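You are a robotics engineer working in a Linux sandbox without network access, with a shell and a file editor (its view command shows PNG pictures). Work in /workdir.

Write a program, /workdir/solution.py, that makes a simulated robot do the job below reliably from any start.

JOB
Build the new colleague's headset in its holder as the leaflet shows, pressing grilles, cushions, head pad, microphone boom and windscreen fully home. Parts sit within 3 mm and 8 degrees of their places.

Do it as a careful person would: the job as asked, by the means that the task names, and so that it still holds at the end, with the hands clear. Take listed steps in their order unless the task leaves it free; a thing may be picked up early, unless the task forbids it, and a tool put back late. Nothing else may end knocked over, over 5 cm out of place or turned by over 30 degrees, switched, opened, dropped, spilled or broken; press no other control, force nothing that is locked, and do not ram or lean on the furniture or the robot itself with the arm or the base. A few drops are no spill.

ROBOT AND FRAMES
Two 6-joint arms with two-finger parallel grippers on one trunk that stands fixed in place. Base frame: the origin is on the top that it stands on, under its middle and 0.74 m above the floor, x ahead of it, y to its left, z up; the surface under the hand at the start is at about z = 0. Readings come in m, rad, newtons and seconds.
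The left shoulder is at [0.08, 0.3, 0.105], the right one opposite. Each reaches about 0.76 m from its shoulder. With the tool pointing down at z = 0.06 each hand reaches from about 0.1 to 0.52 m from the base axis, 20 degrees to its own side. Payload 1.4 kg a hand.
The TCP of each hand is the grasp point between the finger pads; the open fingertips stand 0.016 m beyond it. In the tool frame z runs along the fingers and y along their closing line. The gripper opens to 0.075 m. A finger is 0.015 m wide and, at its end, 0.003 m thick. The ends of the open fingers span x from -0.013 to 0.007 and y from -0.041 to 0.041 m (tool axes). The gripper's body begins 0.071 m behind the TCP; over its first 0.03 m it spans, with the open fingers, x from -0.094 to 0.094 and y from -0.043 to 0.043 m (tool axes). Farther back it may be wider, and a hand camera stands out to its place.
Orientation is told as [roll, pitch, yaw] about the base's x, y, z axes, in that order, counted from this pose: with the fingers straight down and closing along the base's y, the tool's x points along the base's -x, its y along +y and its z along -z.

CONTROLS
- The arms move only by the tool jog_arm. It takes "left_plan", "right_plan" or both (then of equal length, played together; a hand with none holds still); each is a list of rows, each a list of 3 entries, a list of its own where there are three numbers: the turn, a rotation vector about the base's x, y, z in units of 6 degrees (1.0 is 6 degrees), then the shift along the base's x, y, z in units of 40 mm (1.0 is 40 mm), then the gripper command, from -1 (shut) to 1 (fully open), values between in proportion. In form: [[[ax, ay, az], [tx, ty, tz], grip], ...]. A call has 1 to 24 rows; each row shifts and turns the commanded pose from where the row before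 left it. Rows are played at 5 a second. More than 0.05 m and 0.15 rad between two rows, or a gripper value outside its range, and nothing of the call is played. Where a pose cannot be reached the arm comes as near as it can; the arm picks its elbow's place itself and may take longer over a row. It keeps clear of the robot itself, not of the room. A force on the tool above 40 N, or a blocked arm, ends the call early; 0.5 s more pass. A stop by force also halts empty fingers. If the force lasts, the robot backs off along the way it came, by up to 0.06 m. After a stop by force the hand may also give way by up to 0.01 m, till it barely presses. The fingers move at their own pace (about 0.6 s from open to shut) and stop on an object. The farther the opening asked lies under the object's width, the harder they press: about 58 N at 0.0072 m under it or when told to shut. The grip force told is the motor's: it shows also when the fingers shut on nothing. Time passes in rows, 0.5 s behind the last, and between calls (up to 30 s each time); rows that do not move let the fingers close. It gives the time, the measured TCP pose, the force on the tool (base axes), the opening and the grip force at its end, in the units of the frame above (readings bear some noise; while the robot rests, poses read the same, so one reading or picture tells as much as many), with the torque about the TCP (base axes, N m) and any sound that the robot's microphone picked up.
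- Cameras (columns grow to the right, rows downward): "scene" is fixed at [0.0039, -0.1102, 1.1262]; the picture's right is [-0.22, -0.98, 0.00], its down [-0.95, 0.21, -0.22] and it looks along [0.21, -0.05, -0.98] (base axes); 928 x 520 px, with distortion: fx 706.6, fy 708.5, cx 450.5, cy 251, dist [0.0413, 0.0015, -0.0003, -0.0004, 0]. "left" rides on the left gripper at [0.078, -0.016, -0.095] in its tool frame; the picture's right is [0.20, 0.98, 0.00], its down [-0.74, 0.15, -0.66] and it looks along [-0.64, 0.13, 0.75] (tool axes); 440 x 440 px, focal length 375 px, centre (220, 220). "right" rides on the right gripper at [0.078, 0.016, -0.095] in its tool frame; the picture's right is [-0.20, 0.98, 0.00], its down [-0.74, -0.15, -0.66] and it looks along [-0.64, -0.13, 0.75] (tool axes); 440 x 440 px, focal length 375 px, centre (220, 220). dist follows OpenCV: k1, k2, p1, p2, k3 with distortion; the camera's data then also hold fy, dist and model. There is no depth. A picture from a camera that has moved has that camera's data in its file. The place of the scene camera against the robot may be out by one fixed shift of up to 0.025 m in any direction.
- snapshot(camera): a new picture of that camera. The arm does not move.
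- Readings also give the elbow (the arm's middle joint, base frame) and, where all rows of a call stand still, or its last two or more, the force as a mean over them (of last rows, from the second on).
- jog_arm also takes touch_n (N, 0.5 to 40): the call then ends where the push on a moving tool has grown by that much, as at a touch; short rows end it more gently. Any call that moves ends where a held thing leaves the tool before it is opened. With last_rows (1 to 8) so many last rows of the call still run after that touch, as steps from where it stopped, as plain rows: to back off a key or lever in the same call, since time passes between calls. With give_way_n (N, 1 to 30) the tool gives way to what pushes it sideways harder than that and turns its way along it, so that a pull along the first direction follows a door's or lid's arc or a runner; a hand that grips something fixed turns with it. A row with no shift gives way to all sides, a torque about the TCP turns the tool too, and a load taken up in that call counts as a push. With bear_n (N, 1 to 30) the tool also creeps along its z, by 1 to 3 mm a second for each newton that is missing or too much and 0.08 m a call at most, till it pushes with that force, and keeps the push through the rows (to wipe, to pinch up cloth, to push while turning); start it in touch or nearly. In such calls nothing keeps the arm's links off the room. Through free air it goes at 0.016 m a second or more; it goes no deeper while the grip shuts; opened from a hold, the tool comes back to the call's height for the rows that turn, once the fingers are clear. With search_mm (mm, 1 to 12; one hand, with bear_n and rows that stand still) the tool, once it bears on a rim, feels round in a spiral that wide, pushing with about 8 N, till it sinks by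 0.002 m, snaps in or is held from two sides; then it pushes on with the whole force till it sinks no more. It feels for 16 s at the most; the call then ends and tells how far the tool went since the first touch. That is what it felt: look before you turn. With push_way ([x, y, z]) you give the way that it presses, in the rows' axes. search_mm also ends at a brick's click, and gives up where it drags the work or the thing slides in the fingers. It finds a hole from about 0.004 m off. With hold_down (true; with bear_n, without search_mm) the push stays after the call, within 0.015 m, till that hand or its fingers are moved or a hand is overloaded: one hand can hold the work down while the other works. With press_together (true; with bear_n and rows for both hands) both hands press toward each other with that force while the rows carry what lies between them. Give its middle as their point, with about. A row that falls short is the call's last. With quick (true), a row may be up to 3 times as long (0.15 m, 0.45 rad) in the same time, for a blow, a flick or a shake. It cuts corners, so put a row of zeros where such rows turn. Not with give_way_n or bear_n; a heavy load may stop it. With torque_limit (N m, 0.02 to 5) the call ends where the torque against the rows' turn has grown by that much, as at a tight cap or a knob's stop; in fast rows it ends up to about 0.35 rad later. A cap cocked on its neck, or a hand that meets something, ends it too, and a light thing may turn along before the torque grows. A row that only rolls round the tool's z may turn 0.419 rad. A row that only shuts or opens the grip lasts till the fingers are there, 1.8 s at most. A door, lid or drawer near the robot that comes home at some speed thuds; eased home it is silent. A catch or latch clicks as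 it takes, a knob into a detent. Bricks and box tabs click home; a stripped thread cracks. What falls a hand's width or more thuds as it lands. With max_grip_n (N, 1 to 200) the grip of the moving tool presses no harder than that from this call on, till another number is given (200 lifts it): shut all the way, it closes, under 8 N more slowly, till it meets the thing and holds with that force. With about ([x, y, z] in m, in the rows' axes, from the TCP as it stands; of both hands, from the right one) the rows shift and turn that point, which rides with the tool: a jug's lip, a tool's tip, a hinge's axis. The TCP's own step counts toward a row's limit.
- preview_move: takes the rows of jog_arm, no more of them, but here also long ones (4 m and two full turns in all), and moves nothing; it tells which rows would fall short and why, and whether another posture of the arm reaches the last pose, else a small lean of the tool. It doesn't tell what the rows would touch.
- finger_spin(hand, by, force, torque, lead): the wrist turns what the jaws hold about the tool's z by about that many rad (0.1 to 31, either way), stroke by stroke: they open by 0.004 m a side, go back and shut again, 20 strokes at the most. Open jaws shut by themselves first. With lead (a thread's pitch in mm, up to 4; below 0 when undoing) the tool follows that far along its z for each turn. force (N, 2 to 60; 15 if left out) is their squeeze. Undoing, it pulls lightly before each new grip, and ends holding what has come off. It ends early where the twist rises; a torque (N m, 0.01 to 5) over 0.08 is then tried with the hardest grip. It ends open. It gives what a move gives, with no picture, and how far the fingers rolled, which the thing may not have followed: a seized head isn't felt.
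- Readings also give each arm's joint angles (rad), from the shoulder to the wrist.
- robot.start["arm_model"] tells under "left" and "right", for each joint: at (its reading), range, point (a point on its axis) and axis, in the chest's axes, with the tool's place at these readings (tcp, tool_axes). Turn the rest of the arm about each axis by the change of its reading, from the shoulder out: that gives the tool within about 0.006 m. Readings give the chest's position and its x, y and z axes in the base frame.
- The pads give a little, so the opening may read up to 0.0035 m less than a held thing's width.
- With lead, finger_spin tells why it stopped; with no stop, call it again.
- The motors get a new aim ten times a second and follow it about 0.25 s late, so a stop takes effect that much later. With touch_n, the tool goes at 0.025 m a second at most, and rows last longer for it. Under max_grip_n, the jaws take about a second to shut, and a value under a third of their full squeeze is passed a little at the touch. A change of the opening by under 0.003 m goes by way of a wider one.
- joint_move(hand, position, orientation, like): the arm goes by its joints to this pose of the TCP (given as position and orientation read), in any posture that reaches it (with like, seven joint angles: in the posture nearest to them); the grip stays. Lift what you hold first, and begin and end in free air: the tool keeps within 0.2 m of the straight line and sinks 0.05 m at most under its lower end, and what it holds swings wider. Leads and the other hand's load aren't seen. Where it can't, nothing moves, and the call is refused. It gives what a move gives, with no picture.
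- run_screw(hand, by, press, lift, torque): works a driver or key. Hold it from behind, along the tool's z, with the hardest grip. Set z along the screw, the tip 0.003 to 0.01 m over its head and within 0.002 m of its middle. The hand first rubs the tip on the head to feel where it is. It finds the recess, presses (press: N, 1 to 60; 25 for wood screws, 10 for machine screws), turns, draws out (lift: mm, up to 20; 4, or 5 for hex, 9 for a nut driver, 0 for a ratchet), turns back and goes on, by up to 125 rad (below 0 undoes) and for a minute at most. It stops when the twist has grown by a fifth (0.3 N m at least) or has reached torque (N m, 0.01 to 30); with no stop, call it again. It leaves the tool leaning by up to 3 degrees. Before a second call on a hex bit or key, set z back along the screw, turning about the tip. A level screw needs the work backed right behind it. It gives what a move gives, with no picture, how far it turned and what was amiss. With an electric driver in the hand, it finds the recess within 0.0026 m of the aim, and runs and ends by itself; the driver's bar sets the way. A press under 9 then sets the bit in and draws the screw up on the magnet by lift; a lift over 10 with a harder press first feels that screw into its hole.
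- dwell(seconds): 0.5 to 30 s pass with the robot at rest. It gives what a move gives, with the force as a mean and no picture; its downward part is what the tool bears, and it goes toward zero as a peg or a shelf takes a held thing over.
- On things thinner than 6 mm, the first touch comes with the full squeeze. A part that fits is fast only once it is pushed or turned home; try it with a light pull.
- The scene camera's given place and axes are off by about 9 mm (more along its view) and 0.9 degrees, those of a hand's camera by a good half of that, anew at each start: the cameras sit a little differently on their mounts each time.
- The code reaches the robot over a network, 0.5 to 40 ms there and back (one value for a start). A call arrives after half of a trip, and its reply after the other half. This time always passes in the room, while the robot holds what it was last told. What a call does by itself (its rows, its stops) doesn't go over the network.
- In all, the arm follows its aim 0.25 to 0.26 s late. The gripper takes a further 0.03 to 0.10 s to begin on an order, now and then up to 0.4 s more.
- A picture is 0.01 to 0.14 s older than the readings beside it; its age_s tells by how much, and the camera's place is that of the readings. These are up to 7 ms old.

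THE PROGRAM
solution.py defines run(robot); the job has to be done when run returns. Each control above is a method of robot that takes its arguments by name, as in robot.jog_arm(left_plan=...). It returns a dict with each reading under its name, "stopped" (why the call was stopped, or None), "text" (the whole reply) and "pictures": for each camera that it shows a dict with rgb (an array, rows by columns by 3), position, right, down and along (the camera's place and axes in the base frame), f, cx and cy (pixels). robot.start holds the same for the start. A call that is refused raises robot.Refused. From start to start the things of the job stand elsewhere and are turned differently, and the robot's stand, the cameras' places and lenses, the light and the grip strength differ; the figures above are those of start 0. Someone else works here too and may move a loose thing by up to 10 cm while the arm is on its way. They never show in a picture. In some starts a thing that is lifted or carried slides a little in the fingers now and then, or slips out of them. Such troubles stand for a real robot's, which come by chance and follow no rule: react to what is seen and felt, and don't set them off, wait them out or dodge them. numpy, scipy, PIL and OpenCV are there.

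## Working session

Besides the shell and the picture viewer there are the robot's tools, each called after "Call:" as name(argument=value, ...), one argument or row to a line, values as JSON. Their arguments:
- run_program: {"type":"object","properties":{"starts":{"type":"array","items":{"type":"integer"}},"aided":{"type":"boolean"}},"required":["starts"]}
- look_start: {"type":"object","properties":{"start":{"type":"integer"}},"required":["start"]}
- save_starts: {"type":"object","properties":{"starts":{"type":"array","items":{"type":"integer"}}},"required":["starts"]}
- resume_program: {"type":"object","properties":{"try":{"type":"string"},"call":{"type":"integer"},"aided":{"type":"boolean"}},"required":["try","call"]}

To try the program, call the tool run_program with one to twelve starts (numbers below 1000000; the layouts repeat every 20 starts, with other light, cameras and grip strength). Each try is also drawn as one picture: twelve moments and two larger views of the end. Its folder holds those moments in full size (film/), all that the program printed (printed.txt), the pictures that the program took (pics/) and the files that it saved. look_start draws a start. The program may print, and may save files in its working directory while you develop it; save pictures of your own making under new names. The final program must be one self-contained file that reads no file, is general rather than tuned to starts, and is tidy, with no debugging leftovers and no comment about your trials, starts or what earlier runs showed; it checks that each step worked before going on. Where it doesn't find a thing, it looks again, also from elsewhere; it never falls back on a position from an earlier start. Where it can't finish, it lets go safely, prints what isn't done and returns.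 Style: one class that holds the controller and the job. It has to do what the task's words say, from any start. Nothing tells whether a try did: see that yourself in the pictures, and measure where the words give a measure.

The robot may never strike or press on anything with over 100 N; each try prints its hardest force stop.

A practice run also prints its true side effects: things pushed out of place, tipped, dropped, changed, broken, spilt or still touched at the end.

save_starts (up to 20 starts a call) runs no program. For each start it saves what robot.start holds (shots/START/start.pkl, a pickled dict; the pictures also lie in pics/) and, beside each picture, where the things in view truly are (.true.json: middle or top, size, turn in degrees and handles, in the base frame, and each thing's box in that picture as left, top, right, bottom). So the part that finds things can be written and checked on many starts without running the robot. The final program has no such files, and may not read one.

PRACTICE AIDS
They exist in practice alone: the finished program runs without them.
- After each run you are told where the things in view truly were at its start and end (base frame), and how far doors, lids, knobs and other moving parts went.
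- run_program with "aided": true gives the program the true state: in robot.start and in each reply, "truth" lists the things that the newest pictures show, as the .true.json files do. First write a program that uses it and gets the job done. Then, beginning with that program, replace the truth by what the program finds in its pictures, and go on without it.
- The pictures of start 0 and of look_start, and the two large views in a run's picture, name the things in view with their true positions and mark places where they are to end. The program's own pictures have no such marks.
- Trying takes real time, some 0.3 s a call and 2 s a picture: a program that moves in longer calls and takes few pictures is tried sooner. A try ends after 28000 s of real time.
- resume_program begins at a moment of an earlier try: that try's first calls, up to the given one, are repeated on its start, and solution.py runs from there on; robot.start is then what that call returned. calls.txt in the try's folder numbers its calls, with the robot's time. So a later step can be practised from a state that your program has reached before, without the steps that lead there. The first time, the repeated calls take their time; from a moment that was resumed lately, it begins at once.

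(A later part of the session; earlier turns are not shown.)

```bash
cd /workdir; cat src/4_control.py
```

```text
# ---------------------------------------------------------------- the controller and the job

OPEN = 0.075
FRICTION = np.array([5, 10, 9, 6, 6, 7]) * 1e-3  # rad by which each joint trails its aim
STIFFNESS = np.array([80, 80, 80, 10, 10, 10])  # N m per rad
JOINT_SETS = np.arange(1, 64)[:, None] >> np.arange(6) & 1
PARKED = np.array([-1.0, -0.45, 1.9, 1.25, np.pi / 2, 0])
LOOKOUTS = np.array([PARKED, [-1.6, -0.2, 1.6, 1.25, np.pi / 2, -1.9], [0.2, -0.4, 1.5, 1.5, 1.75, -1.9]])

# The estimate holds for each arm its joints' offsets, their sag per metre of lever, their wander from posture to
# posture, their backlash since the last move and a nudge of its camera; then nudges of the holder and the part at hand.
OFFSET, SAG, WANDER, BACKLASH, MOUNT = np.arange(30).reshape(5, 6)
HOLDER, PART = 60 + np.arange(12).reshape(2, 6)
ARM_DOUBT = np.r_[[25] * 6, [0, 20, 20, 50, 50, 50], [2.5] * 6, [2.5, 1, 1, 1.3, 1.5, 1.5], [5] * 3, [10] * 3] * 1e-3

CELL = 0.004
TABLE_GRID = (260, 420)
TABLE = box(*[(np.arange(count) - first) * CELL for count, first in zip(TABLE_GRID, (40, 210))], (0,))


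def row(step, opening):
    """A row of a plan, in the robot's units."""
    return [list(step[3:] / (6 * DEG)), list(step[:3] / 0.04), 2 * opening / OPEN - 1]


class HeadsetBuilder:
    """Finds the holder and the parts, calibrates the arms by what their cameras see, and builds the headset."""

    def __init__(self, robot):
        self.robot, self.reading = robot, robot.start
        self.arms = [self.new_arm("left", -1, 0), self.new_arm("right", 1, 30)]
        self.x = np.zeros(72)
        self.P = np.diag(np.r_[ARM_DOUBT, ARM_DOUBT, np.zeros(12)] ** 2)
        self.holder_anchor = self.part_anchor = self.leaflet = self.scene_eye = None
        self.loose, self.mounted, self.shunned, self.dropped = [], [], [], {}
        self.snaps = self.pops = 0
        self.bare, self.odds = np.zeros(len(TABLE), bool), np.ones(len(TABLE))
        self.random = np.random.default_rng(0)

    def new_arm(self, name, side, first):
        eye = Rotation.from_matrix([[-0.2018 * side, -0.7395, -0.6422], [0.9794, -0.1524 * side, -0.1323 * side],
                                    [0, -0.6557, 0.755]]).as_matrix()
        arm = Record(name=name, side=side, first=first, eye=pose((0.078, 0.016 * side, -0.095), eye), grip=OPEN,
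                     model=arm_model(self.reading["arm_model"][name], self.reading["chest position"]),
                     held=None, caught=None, calibrated=False, lag=0.7 * FRICTION, barred=[])
        arm.aim, arm.parked = self.joints(arm), arm_balls(arm.model, side, PARKED)
        return arm

    # ------------------------------------------------------------ where things are

    def joints(self, arm):
        return np.array(self.reading[arm.name + "_joint angles"])[JOINTS]

    def width(self, arm):
        return self.reading[arm.name + "_gripper_width"]

    def holds(self, arm):
        return arm.caught[0] < self.width(arm) < arm.caught[1]

    def other(self, arm):
        return self.arms[arm is self.arms[0]]

    def bend(self, arm, q, x):
        """By how much the joints truly stand beyond their readings."""
        own = x[..., arm.first:]
        lever = forward(arm.model, q).jacobian[..., 2, :]
        return own[..., OFFSET] + own[..., WANDER] + own[..., BACKLASH] + own[..., SAG] * lever

    def tool(self, arm, x=None):
        q = self.joints(arm)
        read = pose(self.reading[arm.name + "_position"],
                    Rotation.from_euler("xyz", self.reading[arm.name + "_orientation"]).as_matrix()) @ DOWN
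        bent = q + self.bend(arm, q, self.x if x is None else x)
        return nudge(read, step_between(forward(arm.model, q).tool, forward(arm.model, bent).tool))

    def eye(self, arm, x):
        return nudge(arm.eye, x[..., arm.first + MOUNT])

    def camera(self, arm, x):
        return self.tool(arm, x) @ self.eye(arm, x)

    def holder(self, x=None):
        return nudge(self.holder_anchor, (self.x if x is None else x)[..., HOLDER])

    def part(self, x=None):
        """The pose of the part at hand: in the tool's frame while it is held, else in the base frame."""
        return nudge(self.part_anchor, (self.x if x is None else x)[..., PART])

    def solve(self, arm, T):
        """The joint readings that truly put the tool at T, and their room to the limits."""
        q, room = backward(arm.model, T, self.x[arm.first + OFFSET])
        return q + self.x[arm.first + OFFSET] - self.bend(arm, q, self.x), room

    def forget(self, states, doubt):
        self.x[states], self.P[states], self.P[:, states] = 0, 0, 0
        self.P[np.ix_(states, states)] = doubt

    def loosen(self, states, doubt):
        self.P[np.ix_(states, states)] += doubt

    def expect(self, pose_of, blur):
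        """A pose that follows from the estimate, how it changes with it, and its covariance with blur added."""
        poses = pose_of(self.x + 1e-5 * np.eye(len(self.x) + 1, len(self.x), -1))
        slope = step_between(poses[0], poses[1:]).T / 1e-5
        return Record(pose=poses[0], slope=slope, doubt=slope @ self.P @ slope.T + blur)

    def learn(self, view, shape, seen_as, states, slack, least=0.25, starts=None):
        """Fits a shape that should stand at seen_as(x) in the camera's frame, and corrects the estimate by it.
        Where it fits poorly, it is sought farther around, as if these states had changed (by the covariance slack)."""
        blur = edge_doubt(view, shape, seen_as(self.x))
        expected, tight = self.expect(seen_as, blur), self.P.copy()
        found = best_fit(view, shape, expected.pose, expected.doubt, [expected.pose], 4)
        if found.support < 0.52 or starts is not None:
            self.loosen(states, slack)
            wide = self.expect(seen_as, blur)
            other = best_fit(view, shape, wide.pose, wide.doubt, shifted(wide.pose, AROUND) if starts is None else starts, 7)
            if other.support > max(found.support + 0.03 + 7 / (other.count + 8), least + 0.05) and other.count > 0.6 * found.count:
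                expected, found = wide, other
            else:
                self.P = tight
        if found.support < least:
            return False
        before = self.x.copy()
        for _ in range(2):
            gain = self.P @ expected.slope.T @ np.linalg.inv(expected.doubt)
            self.x = before + gain @ (step_between(expected.pose, found.pose) + expected.slope @ (self.x - before))
            doubt, expected = expected.doubt, self.expect(seen_as, blur)
        self.P -= gain @ (doubt - np.linalg.inv(np.linalg.inv(doubt) + found.information)) @ gain.T
        return True

    # ------------------------------------------------------------ keeping clear

    def solids(self, without=None, frame=True, parts=True):
        """What the arms must not meet. The headset's frame and the loose parts, or one of them, may be left out."""
        found = TRUNK + [solid(flat(*arm.model.point[0, :2]), FOOT_PLATE * MM) for arm in self.arms]
        found += [part_solid(p.kind, p.pose) for p in self.loose if parts and p is not without and p.sure]
        if self.holder_anchor is not None:
            H = self.holder()
            found.append(solid(H @ pose((0.0668, 0, 0)), (0.205, 0.2, 0.06)))
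            found += [solid(H @ pose((0.066, y, 0)), (0.03, 0.05, 0.016)) for y in (-0.1, 0.1)]
            found += [part_solid(s.kind, H @ s.seat) for s in self.mounted]
            if frame:
                found += [solid(H @ pose((0.063, 0, 0.041)), (0.185, 0.166, 0.022), 0.03),
                          solid(H @ pose((-0.036, CUP * MM, 0.037)), (0.022, 0.015, 0.014))]
            foot, width = (flat(0.2, 0), 0.7) if self.leaflet is None else (self.leaflet, 0.44)
            found.append(solid(H @ foot @ LEAFLET_FACE @ pose((0.08, 0, 0.14)), (0.17, width, 0.34)))
        return found

    def clearance(self, arm, q, opening, solids, floor, load=None):
        """For rows of joint readings, with the other arm parked: the least room (m) around the arm, its fingers
        and their load, and the height of the fingers and the load over the floor."""
        state = forward(arm.model, q + self.bend(arm, q, self.x))
        fingers, body = hand_balls(arm.side, opening)
        fingers = fingers if load is None else np.r_[fingers, load]
        hand = np.r_[fingers, body]
        centres, (links, link_radii) = carry(state.tool, hand[:, :3]), link_balls(state.points)
        own = np.linalg.norm(centres[:, :, None] - links[:, None, :6], axis=-1) - hand[:, 3:] - link_radii[:6]
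        centres, radii = np.concatenate([centres, links[:, 5:]], 1), np.r_[hand[:, 3], link_radii[5:]]
        heights = centres[..., 2] - radii
        radii[len(fingers):] += 0.008
        others, other_radii = self.other(arm).parked
        apart = np.linalg.norm(centres[:, len(fingers):, None] - others, axis=-1) - radii[len(fingers):, None] - other_radii
        room = np.min([(gaps(solids, centres) - radii).min(1), own.min((1, 2)) - 0.008, apart.min((1, 2)) - 0.02,
                       gaps(TRUNK, links[:, 7:9]).min(1) - 0.08, heights[:, len(fingers):].min(1) - 0.007], 0)
        return room, heights[:, :len(fingers)].min(1) - floor

    def load(self, arm):
        if arm.held is not None:
            balls = part_balls(arm.held)
            return np.c_[carry(self.part(), balls[:, :3]), balls[:, 3]]

    def rate(self, arm, T, opening, solids, floor=0.001, load=None):
        """The cost of tool poses: low where joints and hand have room, infinite where they can't be taken."""
        q, play = self.solve(arm, T.reshape(-1, 4, 4))
        cost, ok = np.full(len(q), np.inf), play > 0.04
        if ok.any():
            room, height = self.clearance(arm, q[ok], opening, solids, floor, load)
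            crowded = np.clip(1 - room / 0.012, 0, 1) ** 2 + 0.5 * np.clip(1 - play[ok] / 0.2, 0, 1) ** 2
            cost[ok] = np.where((room > 0.001) & (height > 0), crowded, np.inf)
        failed = sum(np.exp(-np.square((q - posture) / 0.2).sum(1)) for posture in arm.barred)
        return (cost + np.where(failed < 1.3, failed, np.inf)).reshape(T.shape[:-2])

    def effort(self, arm, T):
        return np.linalg.norm((self.solve(arm, T)[0] - self.joints(arm)) * (1, 1, 1, 0.6, 0.6, 0.4), axis=-1)

    def route(self, arm, goal):
        """Joint postures that lead to a goal with room all the way, or None."""
        ends = np.array([self.joints(arm), goal])
        tools = forward(arm.model, ends).tool
        lifted, play = backward(arm.model, np.vstack([shifted(tools, z * UP) for z in (0.02, 0.045, 0.08, 0.13)]))
        share = self.random.uniform(-0.1, 1.1, (30, 1))
        vias = np.tile(PARKED, (30, 1)) + self.random.normal(0, 0.25, (30, 6))
        vias[:, [0, 5]] = (ends[0] * (1 - share) + ends[1] * share)[:, [0, 5]]
        nodes = np.vstack([ends, lifted[play > 0.02], np.clip(vias, *(arm.model.limits + (0.05, -0.05)).T)])
        lengths = np.linalg.norm((nodes[:, None] - nodes) * (1, 1, 1, 0.6, 0.6, 0.4), axis=-1) + 0.02
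        solids, load, opening = self.solids(), self.load(arm), max(self.width(arm), arm.grip)

        def margin(q):
            return np.minimum(*self.clearance(arm, q, opening, solids, 0.02, load))

        def blocked(a, b):
            q = np.linspace(nodes[a], nodes[b], 2 + int(lengths[a, b] / 0.03))
            allowed = at_ends - 0.002 + 0.2 * distance(forward(arm.model, q).tool[:, None], tools)
            return (margin(q) < np.minimum(allowed.min(1), 0.012)).any()

        at_ends, refusals = margin(ends), 0
        while refusals < 4:
            total, toward = dijkstra(lengths, indices=1, return_predecessors=True)
            if not np.isfinite(total[0]):
                break
            path = [0]
            while path[-1] != 1:
                path.append(toward[path[-1]])
            legs = list(zip(path, path[1:]))
            cut = [leg for leg in legs if blocked(*leg)]
            if not cut:
                cut, refusals = [legs[i] for i in self.refused_leg(arm, nodes[path])], refusals + 1
            if not cut:
                return nodes[path]
            for a, b in cut:
                lengths[a, b] = lengths[b, a] = np.inf

    def refused_leg(self, arm, postures):
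        """Asks the robot whether it can go through these postures. Lists the first leg that it can't, if any."""
        count = max(24 // (len(postures) - 1), 1)
        q = np.vstack([np.linspace(a, b, count + 1)[1:] for a, b in zip(postures, postures[1:])])[:24]
        tools = forward(arm.model, np.vstack([arm.aim, q])).tool
        reply = self.robot.preview_move(**{arm.name + "_plan": [row(s, arm.grip) for s in step_between(tools[:-1], tools[1:])]})
        return [(int(number) - 1) // count for number in re.findall(r"fall short: row (\d+)", reply["text"])]

    # ------------------------------------------------------------ moving

    def listen(self, reply):
        """Counts the catches that snap in and those that pop out again."""
        self.snaps += reply.get("heard", "").count("snap")
        self.pops += reply.get("heard", "").count("pop")

    def play(self, arm, aims, touching=False, **options):
        """Leads the aims of an arm's joints through these values, a row each. False if it was stopped.
        Raises InterruptedError if the held part leaves the fingers."""
        path = forward(arm.model, np.vstack([arm.aim, aims])).tool
        rows, before, whole = [], self.joints(arm), True
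        for s in step_between(path[:-1], path[1:]):
            count = 1 + int(max(np.linalg.norm(s[:3]) / 0.045, np.linalg.norm(s[3:]) / 0.14))
            rows += [row(s / count, arm.grip)] * count
        while rows and whole:
            self.reading = self.robot.jog_arm(**{arm.name + "_plan": rows[:24]}, **options)
            whole = not self.reading["stopped"] and not any("out of reach" in key for key in self.reading)
            self.listen(self.reading)
            rows = rows[24:]
        q = self.joints(arm)
        if not whole and not self.reading["stopped"]:
            arm.barred.append(aims[-1])
        arm.aim = np.array(aims[-1]) if whole else q
        free = np.linalg.norm(self.reading[arm.name + "_ft_force"]) < 4 or (abs(arm.aim - q) < 4 * FRICTION).all()
        if free and not touching:
            arm.aim = q + np.clip(arm.aim - q, -1.5 * FRICTION, 1.5 * FRICTION)
        kept, wander = np.exp(-np.linalg.norm(q - before) / 1.5), arm.first + WANDER
        self.x[wander] *= kept
        self.P[wander] *= kept
        self.P[:, wander] *= kept
        self.P[wander, wander] += (1 - kept ** 2) * ARM_DOUBT[WANDER] ** 2
        self.forget(arm.first + BACKLASH, np.diag(ARM_DOUBT[BACKLASH] ** 2))
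        if arm.held is not None and (not self.holds(arm) or "left the tool" in str(self.reading["stopped"])):
            raise InterruptedError(arm)
        return whole

    def follow(self, arm, postures, speed=1.0):
        """Moves smoothly through joint postures."""
        q = np.vstack([np.linspace(a, b, 30) for a, b in zip(postures, postures[1:])])
        tools = forward(arm.model, q).tool
        steps = step_between(tools[:-1], tools[1:])
        rows = np.r_[0, np.cumsum(np.max([np.linalg.norm(steps[:, :3], axis=1) / 0.028, np.linalg.norm(steps[:, 3:], axis=1) / 0.09,
                                          abs(np.diff(q, axis=0)).max(1) / 0.1], 0))] / speed
        t = np.linspace(0, 1, 3 + int(rows[-1]))[1:]
        aims = np.stack([np.interp(rows[-1] * t * t * (3 - 2 * t), rows, angles) for angles in q.T], -1)
        aims += FRICTION * np.clip((postures[-1] - postures[-2]) / 0.01, -1, 1)
        return self.play(arm, np.r_[aims, aims[-1:]])

    def move(self, arm, goal):
        """Takes an arm to a posture by a clear way. False if there is none."""
        if self.clearance(arm, self.joints(arm)[None], self.width(arm), self.solids(), 0)[0][0] < -0.002:
            self.lift(arm)
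        postures = self.route(arm, goal)
        if postures is None and self.tool(arm)[2, 3] < 0.1 and self.lift(arm):
            postures = self.route(arm, goal)
        return postures is not None and self.follow(arm, postures, 1.0 if arm.held is None else 0.7)

    def travel(self, arm, T):
        """Takes the tool to T, with the other arm out of the way. False if it doesn't get there."""
        self.park(self.other(arm))
        goal, play = self.solve(arm, T)
        return play > 0 and self.move(arm, goal)

    def park(self, arm):
        if not any(abs(self.joints(arm) - PARKED).max() < 0.1 or self.move(arm, PARKED) for _ in range(4)):
            raise RuntimeError(f"the {arm.name} arm finds no clear way back")

    def shift(self, arm, way):
        """A short, straight move that is taken up again where the robot breaks it off."""
        T = shifted(self.tool(arm), way)
        return any(self.steer(arm, T) for _ in range(3))

    def lift(self, arm):
        return self.shift(arm, 0.04 * UP)

    def missing(self, arm, T):
        """The joint steps that bring the tool from where it is to T."""
        return self.solve(arm, T)[0] - self.solve(arm, self.tool(arm))[0]

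    def steer(self, arm, T, pace=0.012):
        """A short, straight move to T, pace metres a row, that makes up for the joints' friction."""
        q, need = self.joints(arm), self.missing(arm, T)
        way = np.sign(need) * (abs(need) > 0.002)
        end = np.where(way == 0, arm.aim, way * np.maximum(way * (q + need) + FRICTION, way * (arm.aim + 0.7 * need)))
        count = 1 + int(max(distance(self.tool(arm), T) / pace, abs(need).max() / 0.07))
        return self.play(arm, end - np.r_[np.linspace(1, 0, count + 1)[1:], 0][:, None] * need * abs(way))

    def trim(self, arm, T, point, way, across, along):
        """Moves those joints that best bring a point of the tool to where it is at T. A joint that sticks can't
        make small steps, so it backs away and comes anew. True if the point lies within the tolerances already."""
        q, now = self.joints(arm), self.tool(arm)
        J = forward(arm.model, q).jacobian
        J[:3] += np.cross(J[3:], now[:3, :3] @ point, axis=0)
        scale = np.diag([1 / across] * 3 + [1 / (0.018 + 10 * across)] * 3)
        scale[:3, :3] += np.outer(way, way) * (1 / along - 1 / across)
        error = scale @ step_between(now @ pose(point), T @ pose(point))
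        if np.linalg.norm(error) < 1:
            return True
        A = scale @ J * JOINT_SETS[:, None]
        steps = np.linalg.solve(A.mT @ A + 400 * np.eye(6), A.mT @ error[:, None])
        best = (((error[:, None] - A @ steps) ** 2).sum((1, 2)) + ((0.002 * A) ** 2).sum((1, 2))).argmin()
        moved, side = JOINT_SETS[best], np.where(way @ J[:3] < -0.03, -1, 1)
        end = np.where(moved, q + steps[best, :, 0] + side * arm.lag, arm.aim)
        back = end - moved * side * (2 * FRICTION + 0.008)
        if self.play(arm, [back, back, back, end, end], touching=True):
            arm.lag += 0.4 * moved * (np.clip(side * (end - self.joints(arm)), 0, 1.5 * FRICTION) - arm.lag)
        return False

    def set_grip(self, arm, opening, **options):
        arm.grip = float(np.clip(opening, 0, OPEN))
        self.play(arm, [arm.aim] * 3, touching=True, **options)

    def press(self, arm, T, point, force):
        """Moves toward T and lets a point of the tool push with this force against what holds it back."""
        q, need, lever = self.joints(arm), self.missing(arm, T), self.tool(arm)[:3, :3] @ point
        need = need + forward(arm.model, q).jacobian.T @ np.r_[force, np.cross(lever, force)] / STIFFNESS
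        end = np.where(abs(need) > 0.003, q + need + np.sign(need) * FRICTION, arm.aim)
        rows = 3 + int(abs(end - arm.aim).max() / 0.02)
        return self.play(arm, np.r_[np.linspace(arm.aim, end, rows)[1:], [end]], touching=True)

    def relax(self, arm):
        """Takes the push off the tool."""
        self.play(arm, np.linspace(arm.aim, self.joints(arm), 4)[1:], touching=True)

    def feel_table(self, arm):
        """Lets the open fingertips touch the table and corrects the estimate by that. False if they meet something else."""
        corners = TIPS + box((-0.006, 0.006), (self.width(arm) / 2 + 0.001) * np.array([-1, 1]), (0,))
        tip = corners[carry(self.tool(arm), corners)[:, 2].argmin()]
        self.press(arm, shifted(self.tool(arm), -(carry(self.tool(arm), [tip])[0, 2] + 0.003) * UP), tip, -1.5 * UP)
        expected = self.expect(lambda x: self.tool(arm, x) @ pose(tip), spread(0.0004, 0))
        height, slope, doubt = expected.pose[2, 3] + 0.0005, expected.slope[2], expected.doubt[2, 2]
        if height < 0.006:
            gain = self.P @ slope / doubt
            self.x -= gain * height
            self.P -= np.outer(gain, gain) * doubt
        self.relax(arm)
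        return height < 0.006
```

```bash
cd /workdir; cat src/5_seeing.py
```

```text
    # ------------------------------------------------------------ seeing

    def picture(self, camera):
        reply = self.robot.snapshot(camera=camera)
        self.listen(reply)
        return view_of(reply["pictures"][camera])

    def overview(self, view=None):
        """A picture of the whole table, with the arms blanked out."""
        view = view or self.picture("scene")
        if self.scene_eye is not None:
            view.camera = self.holder() @ self.scene_eye
        view.hidden = self.arms_in(view)
        return view

    def look(self, arm):
        """A picture from a hand, with its own fingers blanked out."""
        view = self.picture(arm.name)
        self.blank_fingers(arm, view)
        return view

    def blank_fingers(self, arm, view):
        view.camera = self.camera(arm, self.x)
        view.hidden = grown(paint(view, finger_shape(self.width(arm)), inverse(self.eye(arm, self.x))), 3)

    def outlooks(self, arm, point, span, yaws=np.radians(ANY_TURN[::2]), floor=0.04):
        """Tool poses from which the camera sees a point, and their cost: low for a steep, free view from about this far."""
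        R = (spun(2, yaws)[:, None] @ spun(1, np.radians([20, 0, -20, -40, -60])) @ DOWN).reshape(-1, 1, 4, 4)
        spans, ray = span * np.array([0.8, 1, 1.3, 1.7, 2.2]), np.array([0, -0.17, 0.985])
        T = (pose(point) @ R @ pose(-carry(arm.eye, np.outer(spans, ray)))).reshape(-1, 4, 4)
        cameras, solids = T @ arm.eye, self.solids()
        sight = np.linspace(cameras[:, :3, 3], point, 12, axis=1)[:, :-2]
        links, radii = link_balls(forward(arm.model, self.solve(arm, T)[0]).points)
        own = np.linalg.norm(sight[:, :, None] - links[:, None, :8], axis=-1) - radii[:8]
        others = np.linalg.norm(sight[:, :, None] - self.other(arm).parked[0], axis=-1) - self.other(arm).parked[1]
        covered = np.min([own.min(2), others.min(2), gaps(solids, sight)], 0).min(1) < 0.003
        return T, (self.rate(arm, T, OPEN, solids, floor, self.load(arm)) + 3 * (1 + cameras[:, 2, :3] @ ray) + 3 * covered
                   + 2 * abs(np.log(distance(cameras, pose(point)) / span)) + 0.1 * self.effort(arm, T)
                   + self.random.uniform(0, 0.2, len(T)))

    def look_from(self, arm, poses, cost):
        """A picture from the cheapest of these tool poses that the arm gets to, or None."""
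        for best in cost.argsort()[:4]:
            if np.isfinite(cost[best]) and self.travel(arm, poses[best]):
                return self.look(arm)

    def arms_in(self, view, arm=None):
        """Where a picture shows the arms. arm is the one whose camera took it."""
        mask = np.zeros(view.hidden.shape, np.uint8)
        for other in self.arms:
            q = self.joints(other)
            centres, radii = arm_balls(other.model, other.side, q + self.bend(other, q, self.x))
            for centre, radius in list(zip(carry(inverse(view.camera), centres), radii))[:7 if other is arm else None]:
                if centre[2] > 0.06:
                    u, v = np.clip(pixels(view, centre), -3000, 3000)
                    cv2.circle(mask, (int(u), int(v)), int(0.8 * radius * view.f[0] / centre[2]), 1, -1)
        return mask > 0

    def blank_known(self, view, arm=None):
        """The view with the robot, the holder and the leaflet blanked out too. The arms' foot plates count as table."""
        back, masks = inverse(view.camera), dict(colours(view))
        shape = PLATE_SHAPE + self.assembly() + ([] if self.leaflet is None else placed(LEAFLET_SHAPE, self.leaflet))
        known = paint(view, placed(shape, self.holder()) + [piece(lathe([(50, 0), (50, 60)]), None, 1)], back) > 0
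        plates = [piece(box(*np.outer(FOOT_PLATE, (-0.5, 0.5))) + a.model.point[0] * (1, 1, 0) / MM, None, 1) for a in self.arms]
        plates = (paint(view, plates, back) > 0) & masks["dark"]
        masks.update({"table": masks["table"] | plates, "not dark": masks["not dark"] | plates, "dark": masks["dark"] & ~plates})
        hidden = view.hidden | known | (arm is not None and self.arms_in(view, arm))
        return Record(**{**vars(view), "colours": masks, "hidden": hidden})

    def blank_before(self, view, kind, T):
        """The view with those pieces of the headset blanked out that may hide a part at T."""
        H = self.holder()
        T, eye = inverse(H) @ T, (inverse(H) @ view.camera)[:3, 3]
        toward = (eye - T[:3, 3]) * (1, 1, 0)
        foot, nose = carry(T, kind.hull)[:, 2].min(), carry(T, [kind.nose])[0]
        front = [p for p in self.assembly() + CUP_WALLS if p.points[:, 2].max() > foot
                 and (p.points.mean(0) - nose) @ toward > 0.006 * np.linalg.norm(toward)]
        return Record(**{**vars(view), "hidden": view.hidden | grown(paint(view, front, inverse(view.camera) @ H), 4)})

    def assembly(self):
        """The shape of the headset as far as it is built."""
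        shape = frame_shape()
        for side in (-1, 1):
            inside = [s for s in self.mounted if np.allclose(s.seat[:2, 3], (0, side * CUP * MM))]
            shape += cup_shape(side, len(inside) + bool(inside))
            shape += placed(inside[-1].kind.shape, inside[-1].seat, 8) if inside else []
        for s in self.mounted:
            shape += placed(s.kind.shape, s.seat, 8) if s.seat[0, 3] else []
        return shape

    def spot_holder(self, view, cells, yaws):
        """The holder's pose in the camera's frame if a picture shows it, else None."""
        for T, _ in spot(view, HOLDER_MARKS, cells, yaws, 0.05)[:5]:
            width = 0.012 * view.f[0] / distance(view.camera, T)
            found = free_fit(view, PLATE_SHAPE + self.assembly(), T, spread((0.02, 0.02, 0.015), (0.04, 0.04, 0.1)), width)
            if found.support > 0.4 and found.count > 100:
                return found.pose

    def see_holder(self, arm, view):
        """Corrects the estimate by the headset in a hand's picture, looking farther around where it doesn't fit."""
        def seen_as(x):
            return inverse(self.camera(arm, x)) @ self.holder(x)

        shape, slack = self.assembly(), spread((0.0012, 0.0012, 0), (0, 0, 0.01))
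        seen = self.learn(view, shape, seen_as, HOLDER, slack, 0.38 if arm.held is None else 0.25)
        if not seen and arm.held is None:
            around = carry(self.holder(), box(np.arange(0.01, 0.17, 0.005), np.arange(-0.08, 0.08, 0.005), (0,)))
            start = self.spot_holder(view, around, heading(self.holder()) + np.radians(np.arange(-16, 17, 4)))
            seen = start is not None and self.learn(view, shape, seen_as, HOLDER, slack, 0.3, [start])
        elif not seen:
            self.loosen(HOLDER, spread((0.002, 0.002, 0.001), (0, 0, 0.02)))
        view.camera = self.camera(arm, self.x)
        return seen

    def see_fingers(self, arm, view):
        """Finds where the camera sits on the hand by the fingers' outlines, and blanks them out anew."""
        ends = Record(**{**vars(view), "hidden": np.indices(view.hidden.shape)[0] >= 340})
        tips = inverse(self.eye(arm, self.x)) @ pose(box(*[(-0.006, 0, 0.006)] * 3))
        seen = self.learn(ends, finger_shape(self.width(arm)), lambda x: inverse(self.eye(arm, x)), arm.first + MOUNT, 0, 0.35, tips)
        self.blank_fingers(arm, view)
        return seen

    def calibrate(self, arm):
        """Learns an arm's errors from its fingers and from the holder, seen from several sides."""
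        arm.calibrated = True
        radial = np.arctan2(*(self.holder()[:2, 3] - arm.model.point[0, :2])[::-1])
        seen = np.zeros(2, int)
        for x, span, roll, arm.grip in ((0.05, 0.27, 0, OPEN), (0.03, 0.2, -70, 0.02), (0.03, 0.2, 70, 0.045), (0.01, 0.15, 0, OPEN)):
            point, yaws = carry(self.holder(), [(x, 0, 0.04)])[0], radial + np.radians([-20, 0, 20]) + roll * DEG
            view = self.look_from(arm, *self.outlooks(arm, point, span, yaws))
            if view is not None:
                seen += self.see_fingers(arm, view), (found := self.see_holder(arm, view))
                if found:
                    self.survey(view, arm)
        return (seen >= (1, 2)).all()

    def see_leaflet(self, view):
        """Finds the leaflet behind the holder, in the holder's frame."""
        H = self.holder()
        yaws = heading(H) + np.radians(np.arange(-15, 16, 3))
        cells = carry(H, box(np.arange(0.17, 0.33, 0.008), np.arange(-0.3, 0.3, 0.01), (0,)))
        places = np.c_[np.repeat(cells, len(yaws), 0), np.tile(yaws, len(cells))]
        fits = [free_fit(view, LEAFLET_SHAPE, T, spread((0.03, 0.03, 0.002), (0.01, 0.02, 0.1)), 10)
                for T, _ in peaks(places, match(view, LEAFLET_MARKS, places, 0.02, 0.85), 0.035)[:8]]
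        best = max(fits, key=lambda f: f.support, default=None)
        if best is not None and best.support > 0.3:
            self.leaflet = inverse(H) @ laid_flat(view, best.pose, 0)

    def survey(self, view, arm=None):
        """Notes the loose parts and the bare table that a picture shows. What a hand's camera shows is
        checked by its outline; what the scene camera shows stays a hint, as do blobs that may be a fallen part."""
        view = self.blank_known(view, arm)
        table = shows(view, "table", TABLE)
        seen = ~np.isnan(table) & (np.linalg.norm(TABLE - view.camera[:3, 3], axis=1) < (0.55 if arm else 1.8))
        self.bare |= seen & (table == 1)
        self.odds = np.where(seen, 0.1 * self.odds if arm else np.minimum(self.odds, np.where(table == 1, 0.1, np.inf)), self.odds)
        found, fixtures = [], self.solids(parts=False)
        cells = TABLE[seen & (gaps(fixtures, TABLE + 0.008 * UP) > 0.004)]
        for kind in self.wanted():
            for T, score in spot_parts(view, kind, cells, 0.15 if arm else 0.4)[:4]:
                if arm is None:
                    found.append(Record(kind=kind, pose=T, score=score, sure=False))
                elif (fitted := fit_part(view, kind, T)).score * fitted.shown > 0.2:
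                    least = 0.25 if score > 0.9 and kind is STEPS[len(self.mounted)].kind else 0.35
                    found.append(Record(kind=kind, pose=laid_flat(view, fitted.pose, kind.rest), score=fitted.score,
                                        sure=fitted.score > least and fitted.shown > 0.6))
            if kind.name in self.dropped:
                found += [Record(kind=kind, pose=T, score=0.3 * np.exp(-distance(T, self.dropped[kind.name]) / 0.15), sure=False)
                          for T, _ in spot_blobs(view, kind, cells)]
        self.loose = [p for p in self.loose if not (shows(view, "table", carry(p.pose, ring(8, 2) * MM)) == 1).all()]
        found, kept = [p for p in found if gaps(fixtures, p.pose[:3, 3] * (1, 1, 0) + 0.012 * UP) > 0.0065], []
        for p in sorted(sorted(found, key=lambda p: -p.score) + self.loose, key=lambda p: not p.sure):
            if not any(distance(p.pose, o.pose) < 0.022 and (o.sure or o.kind is p.kind) for o in kept):
                kept.append(p)
        self.loose = kept

    def wanted(self):
        return [kind for kind in KINDS if any(s.kind is kind for s in STEPS[len(self.mounted):])]

    def find_holder(self, view):
        """Looks for the holder all over a picture. Gives its pose in the camera's frame, or None."""
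        cells = box(np.arange(0.1, 0.65, 0.006), np.arange(-0.5, 0.5, 0.006), (0,))
        seen = self.spot_holder(view, cells, np.radians(np.arange(-90, 91, 5)))
        if seen is not None:
            self.holder_anchor = laid_flat(view, seen, 0)
            self.forget(HOLDER, spread((0.025, 0.025, 0.0002), (0.0005, 0.0005, 0.04)))
        return seen

    def get_bearings(self):
        """Draws the arms back till the holder and the leaflet are found, and calibrates the arm that is to build."""
        scenes, seen = [self.overview(view_of(self.reading["pictures"]["scene"]))], None
        for posture in LOOKOUTS:
            for arm in self.arms:
                q = self.joints(arm)
                self.follow(arm, [q, np.r_[min(q[0] - 0.4, (q[0] + posture[0]) / 2), q[1:]], posture])
            scenes.insert(0, self.overview())
            for scene in scenes:
                seen = self.find_holder(scene) if seen is None else seen
            for arm in self.arms:
                if self.holder_anchor is None:
                    self.find_holder(self.look(arm))
            for scene in scenes:
                if self.holder_anchor is not None and self.leaflet is None:
                    self.see_leaflet(scene)
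            if self.leaflet is not None:
                break
        if self.holder_anchor is None:
            raise RuntimeError("the holder wasn't found")
        self.prepare(self.arms[self.radii(self.holder()[:3, 3]).argmin()])
        self.scene_eye = inverse(self.holder()) @ scenes[0].camera if seen is None else inverse(seen)
        for scene in scenes[::-1]:
            scene.camera = self.holder() @ self.scene_eye
            self.survey(scene)
```

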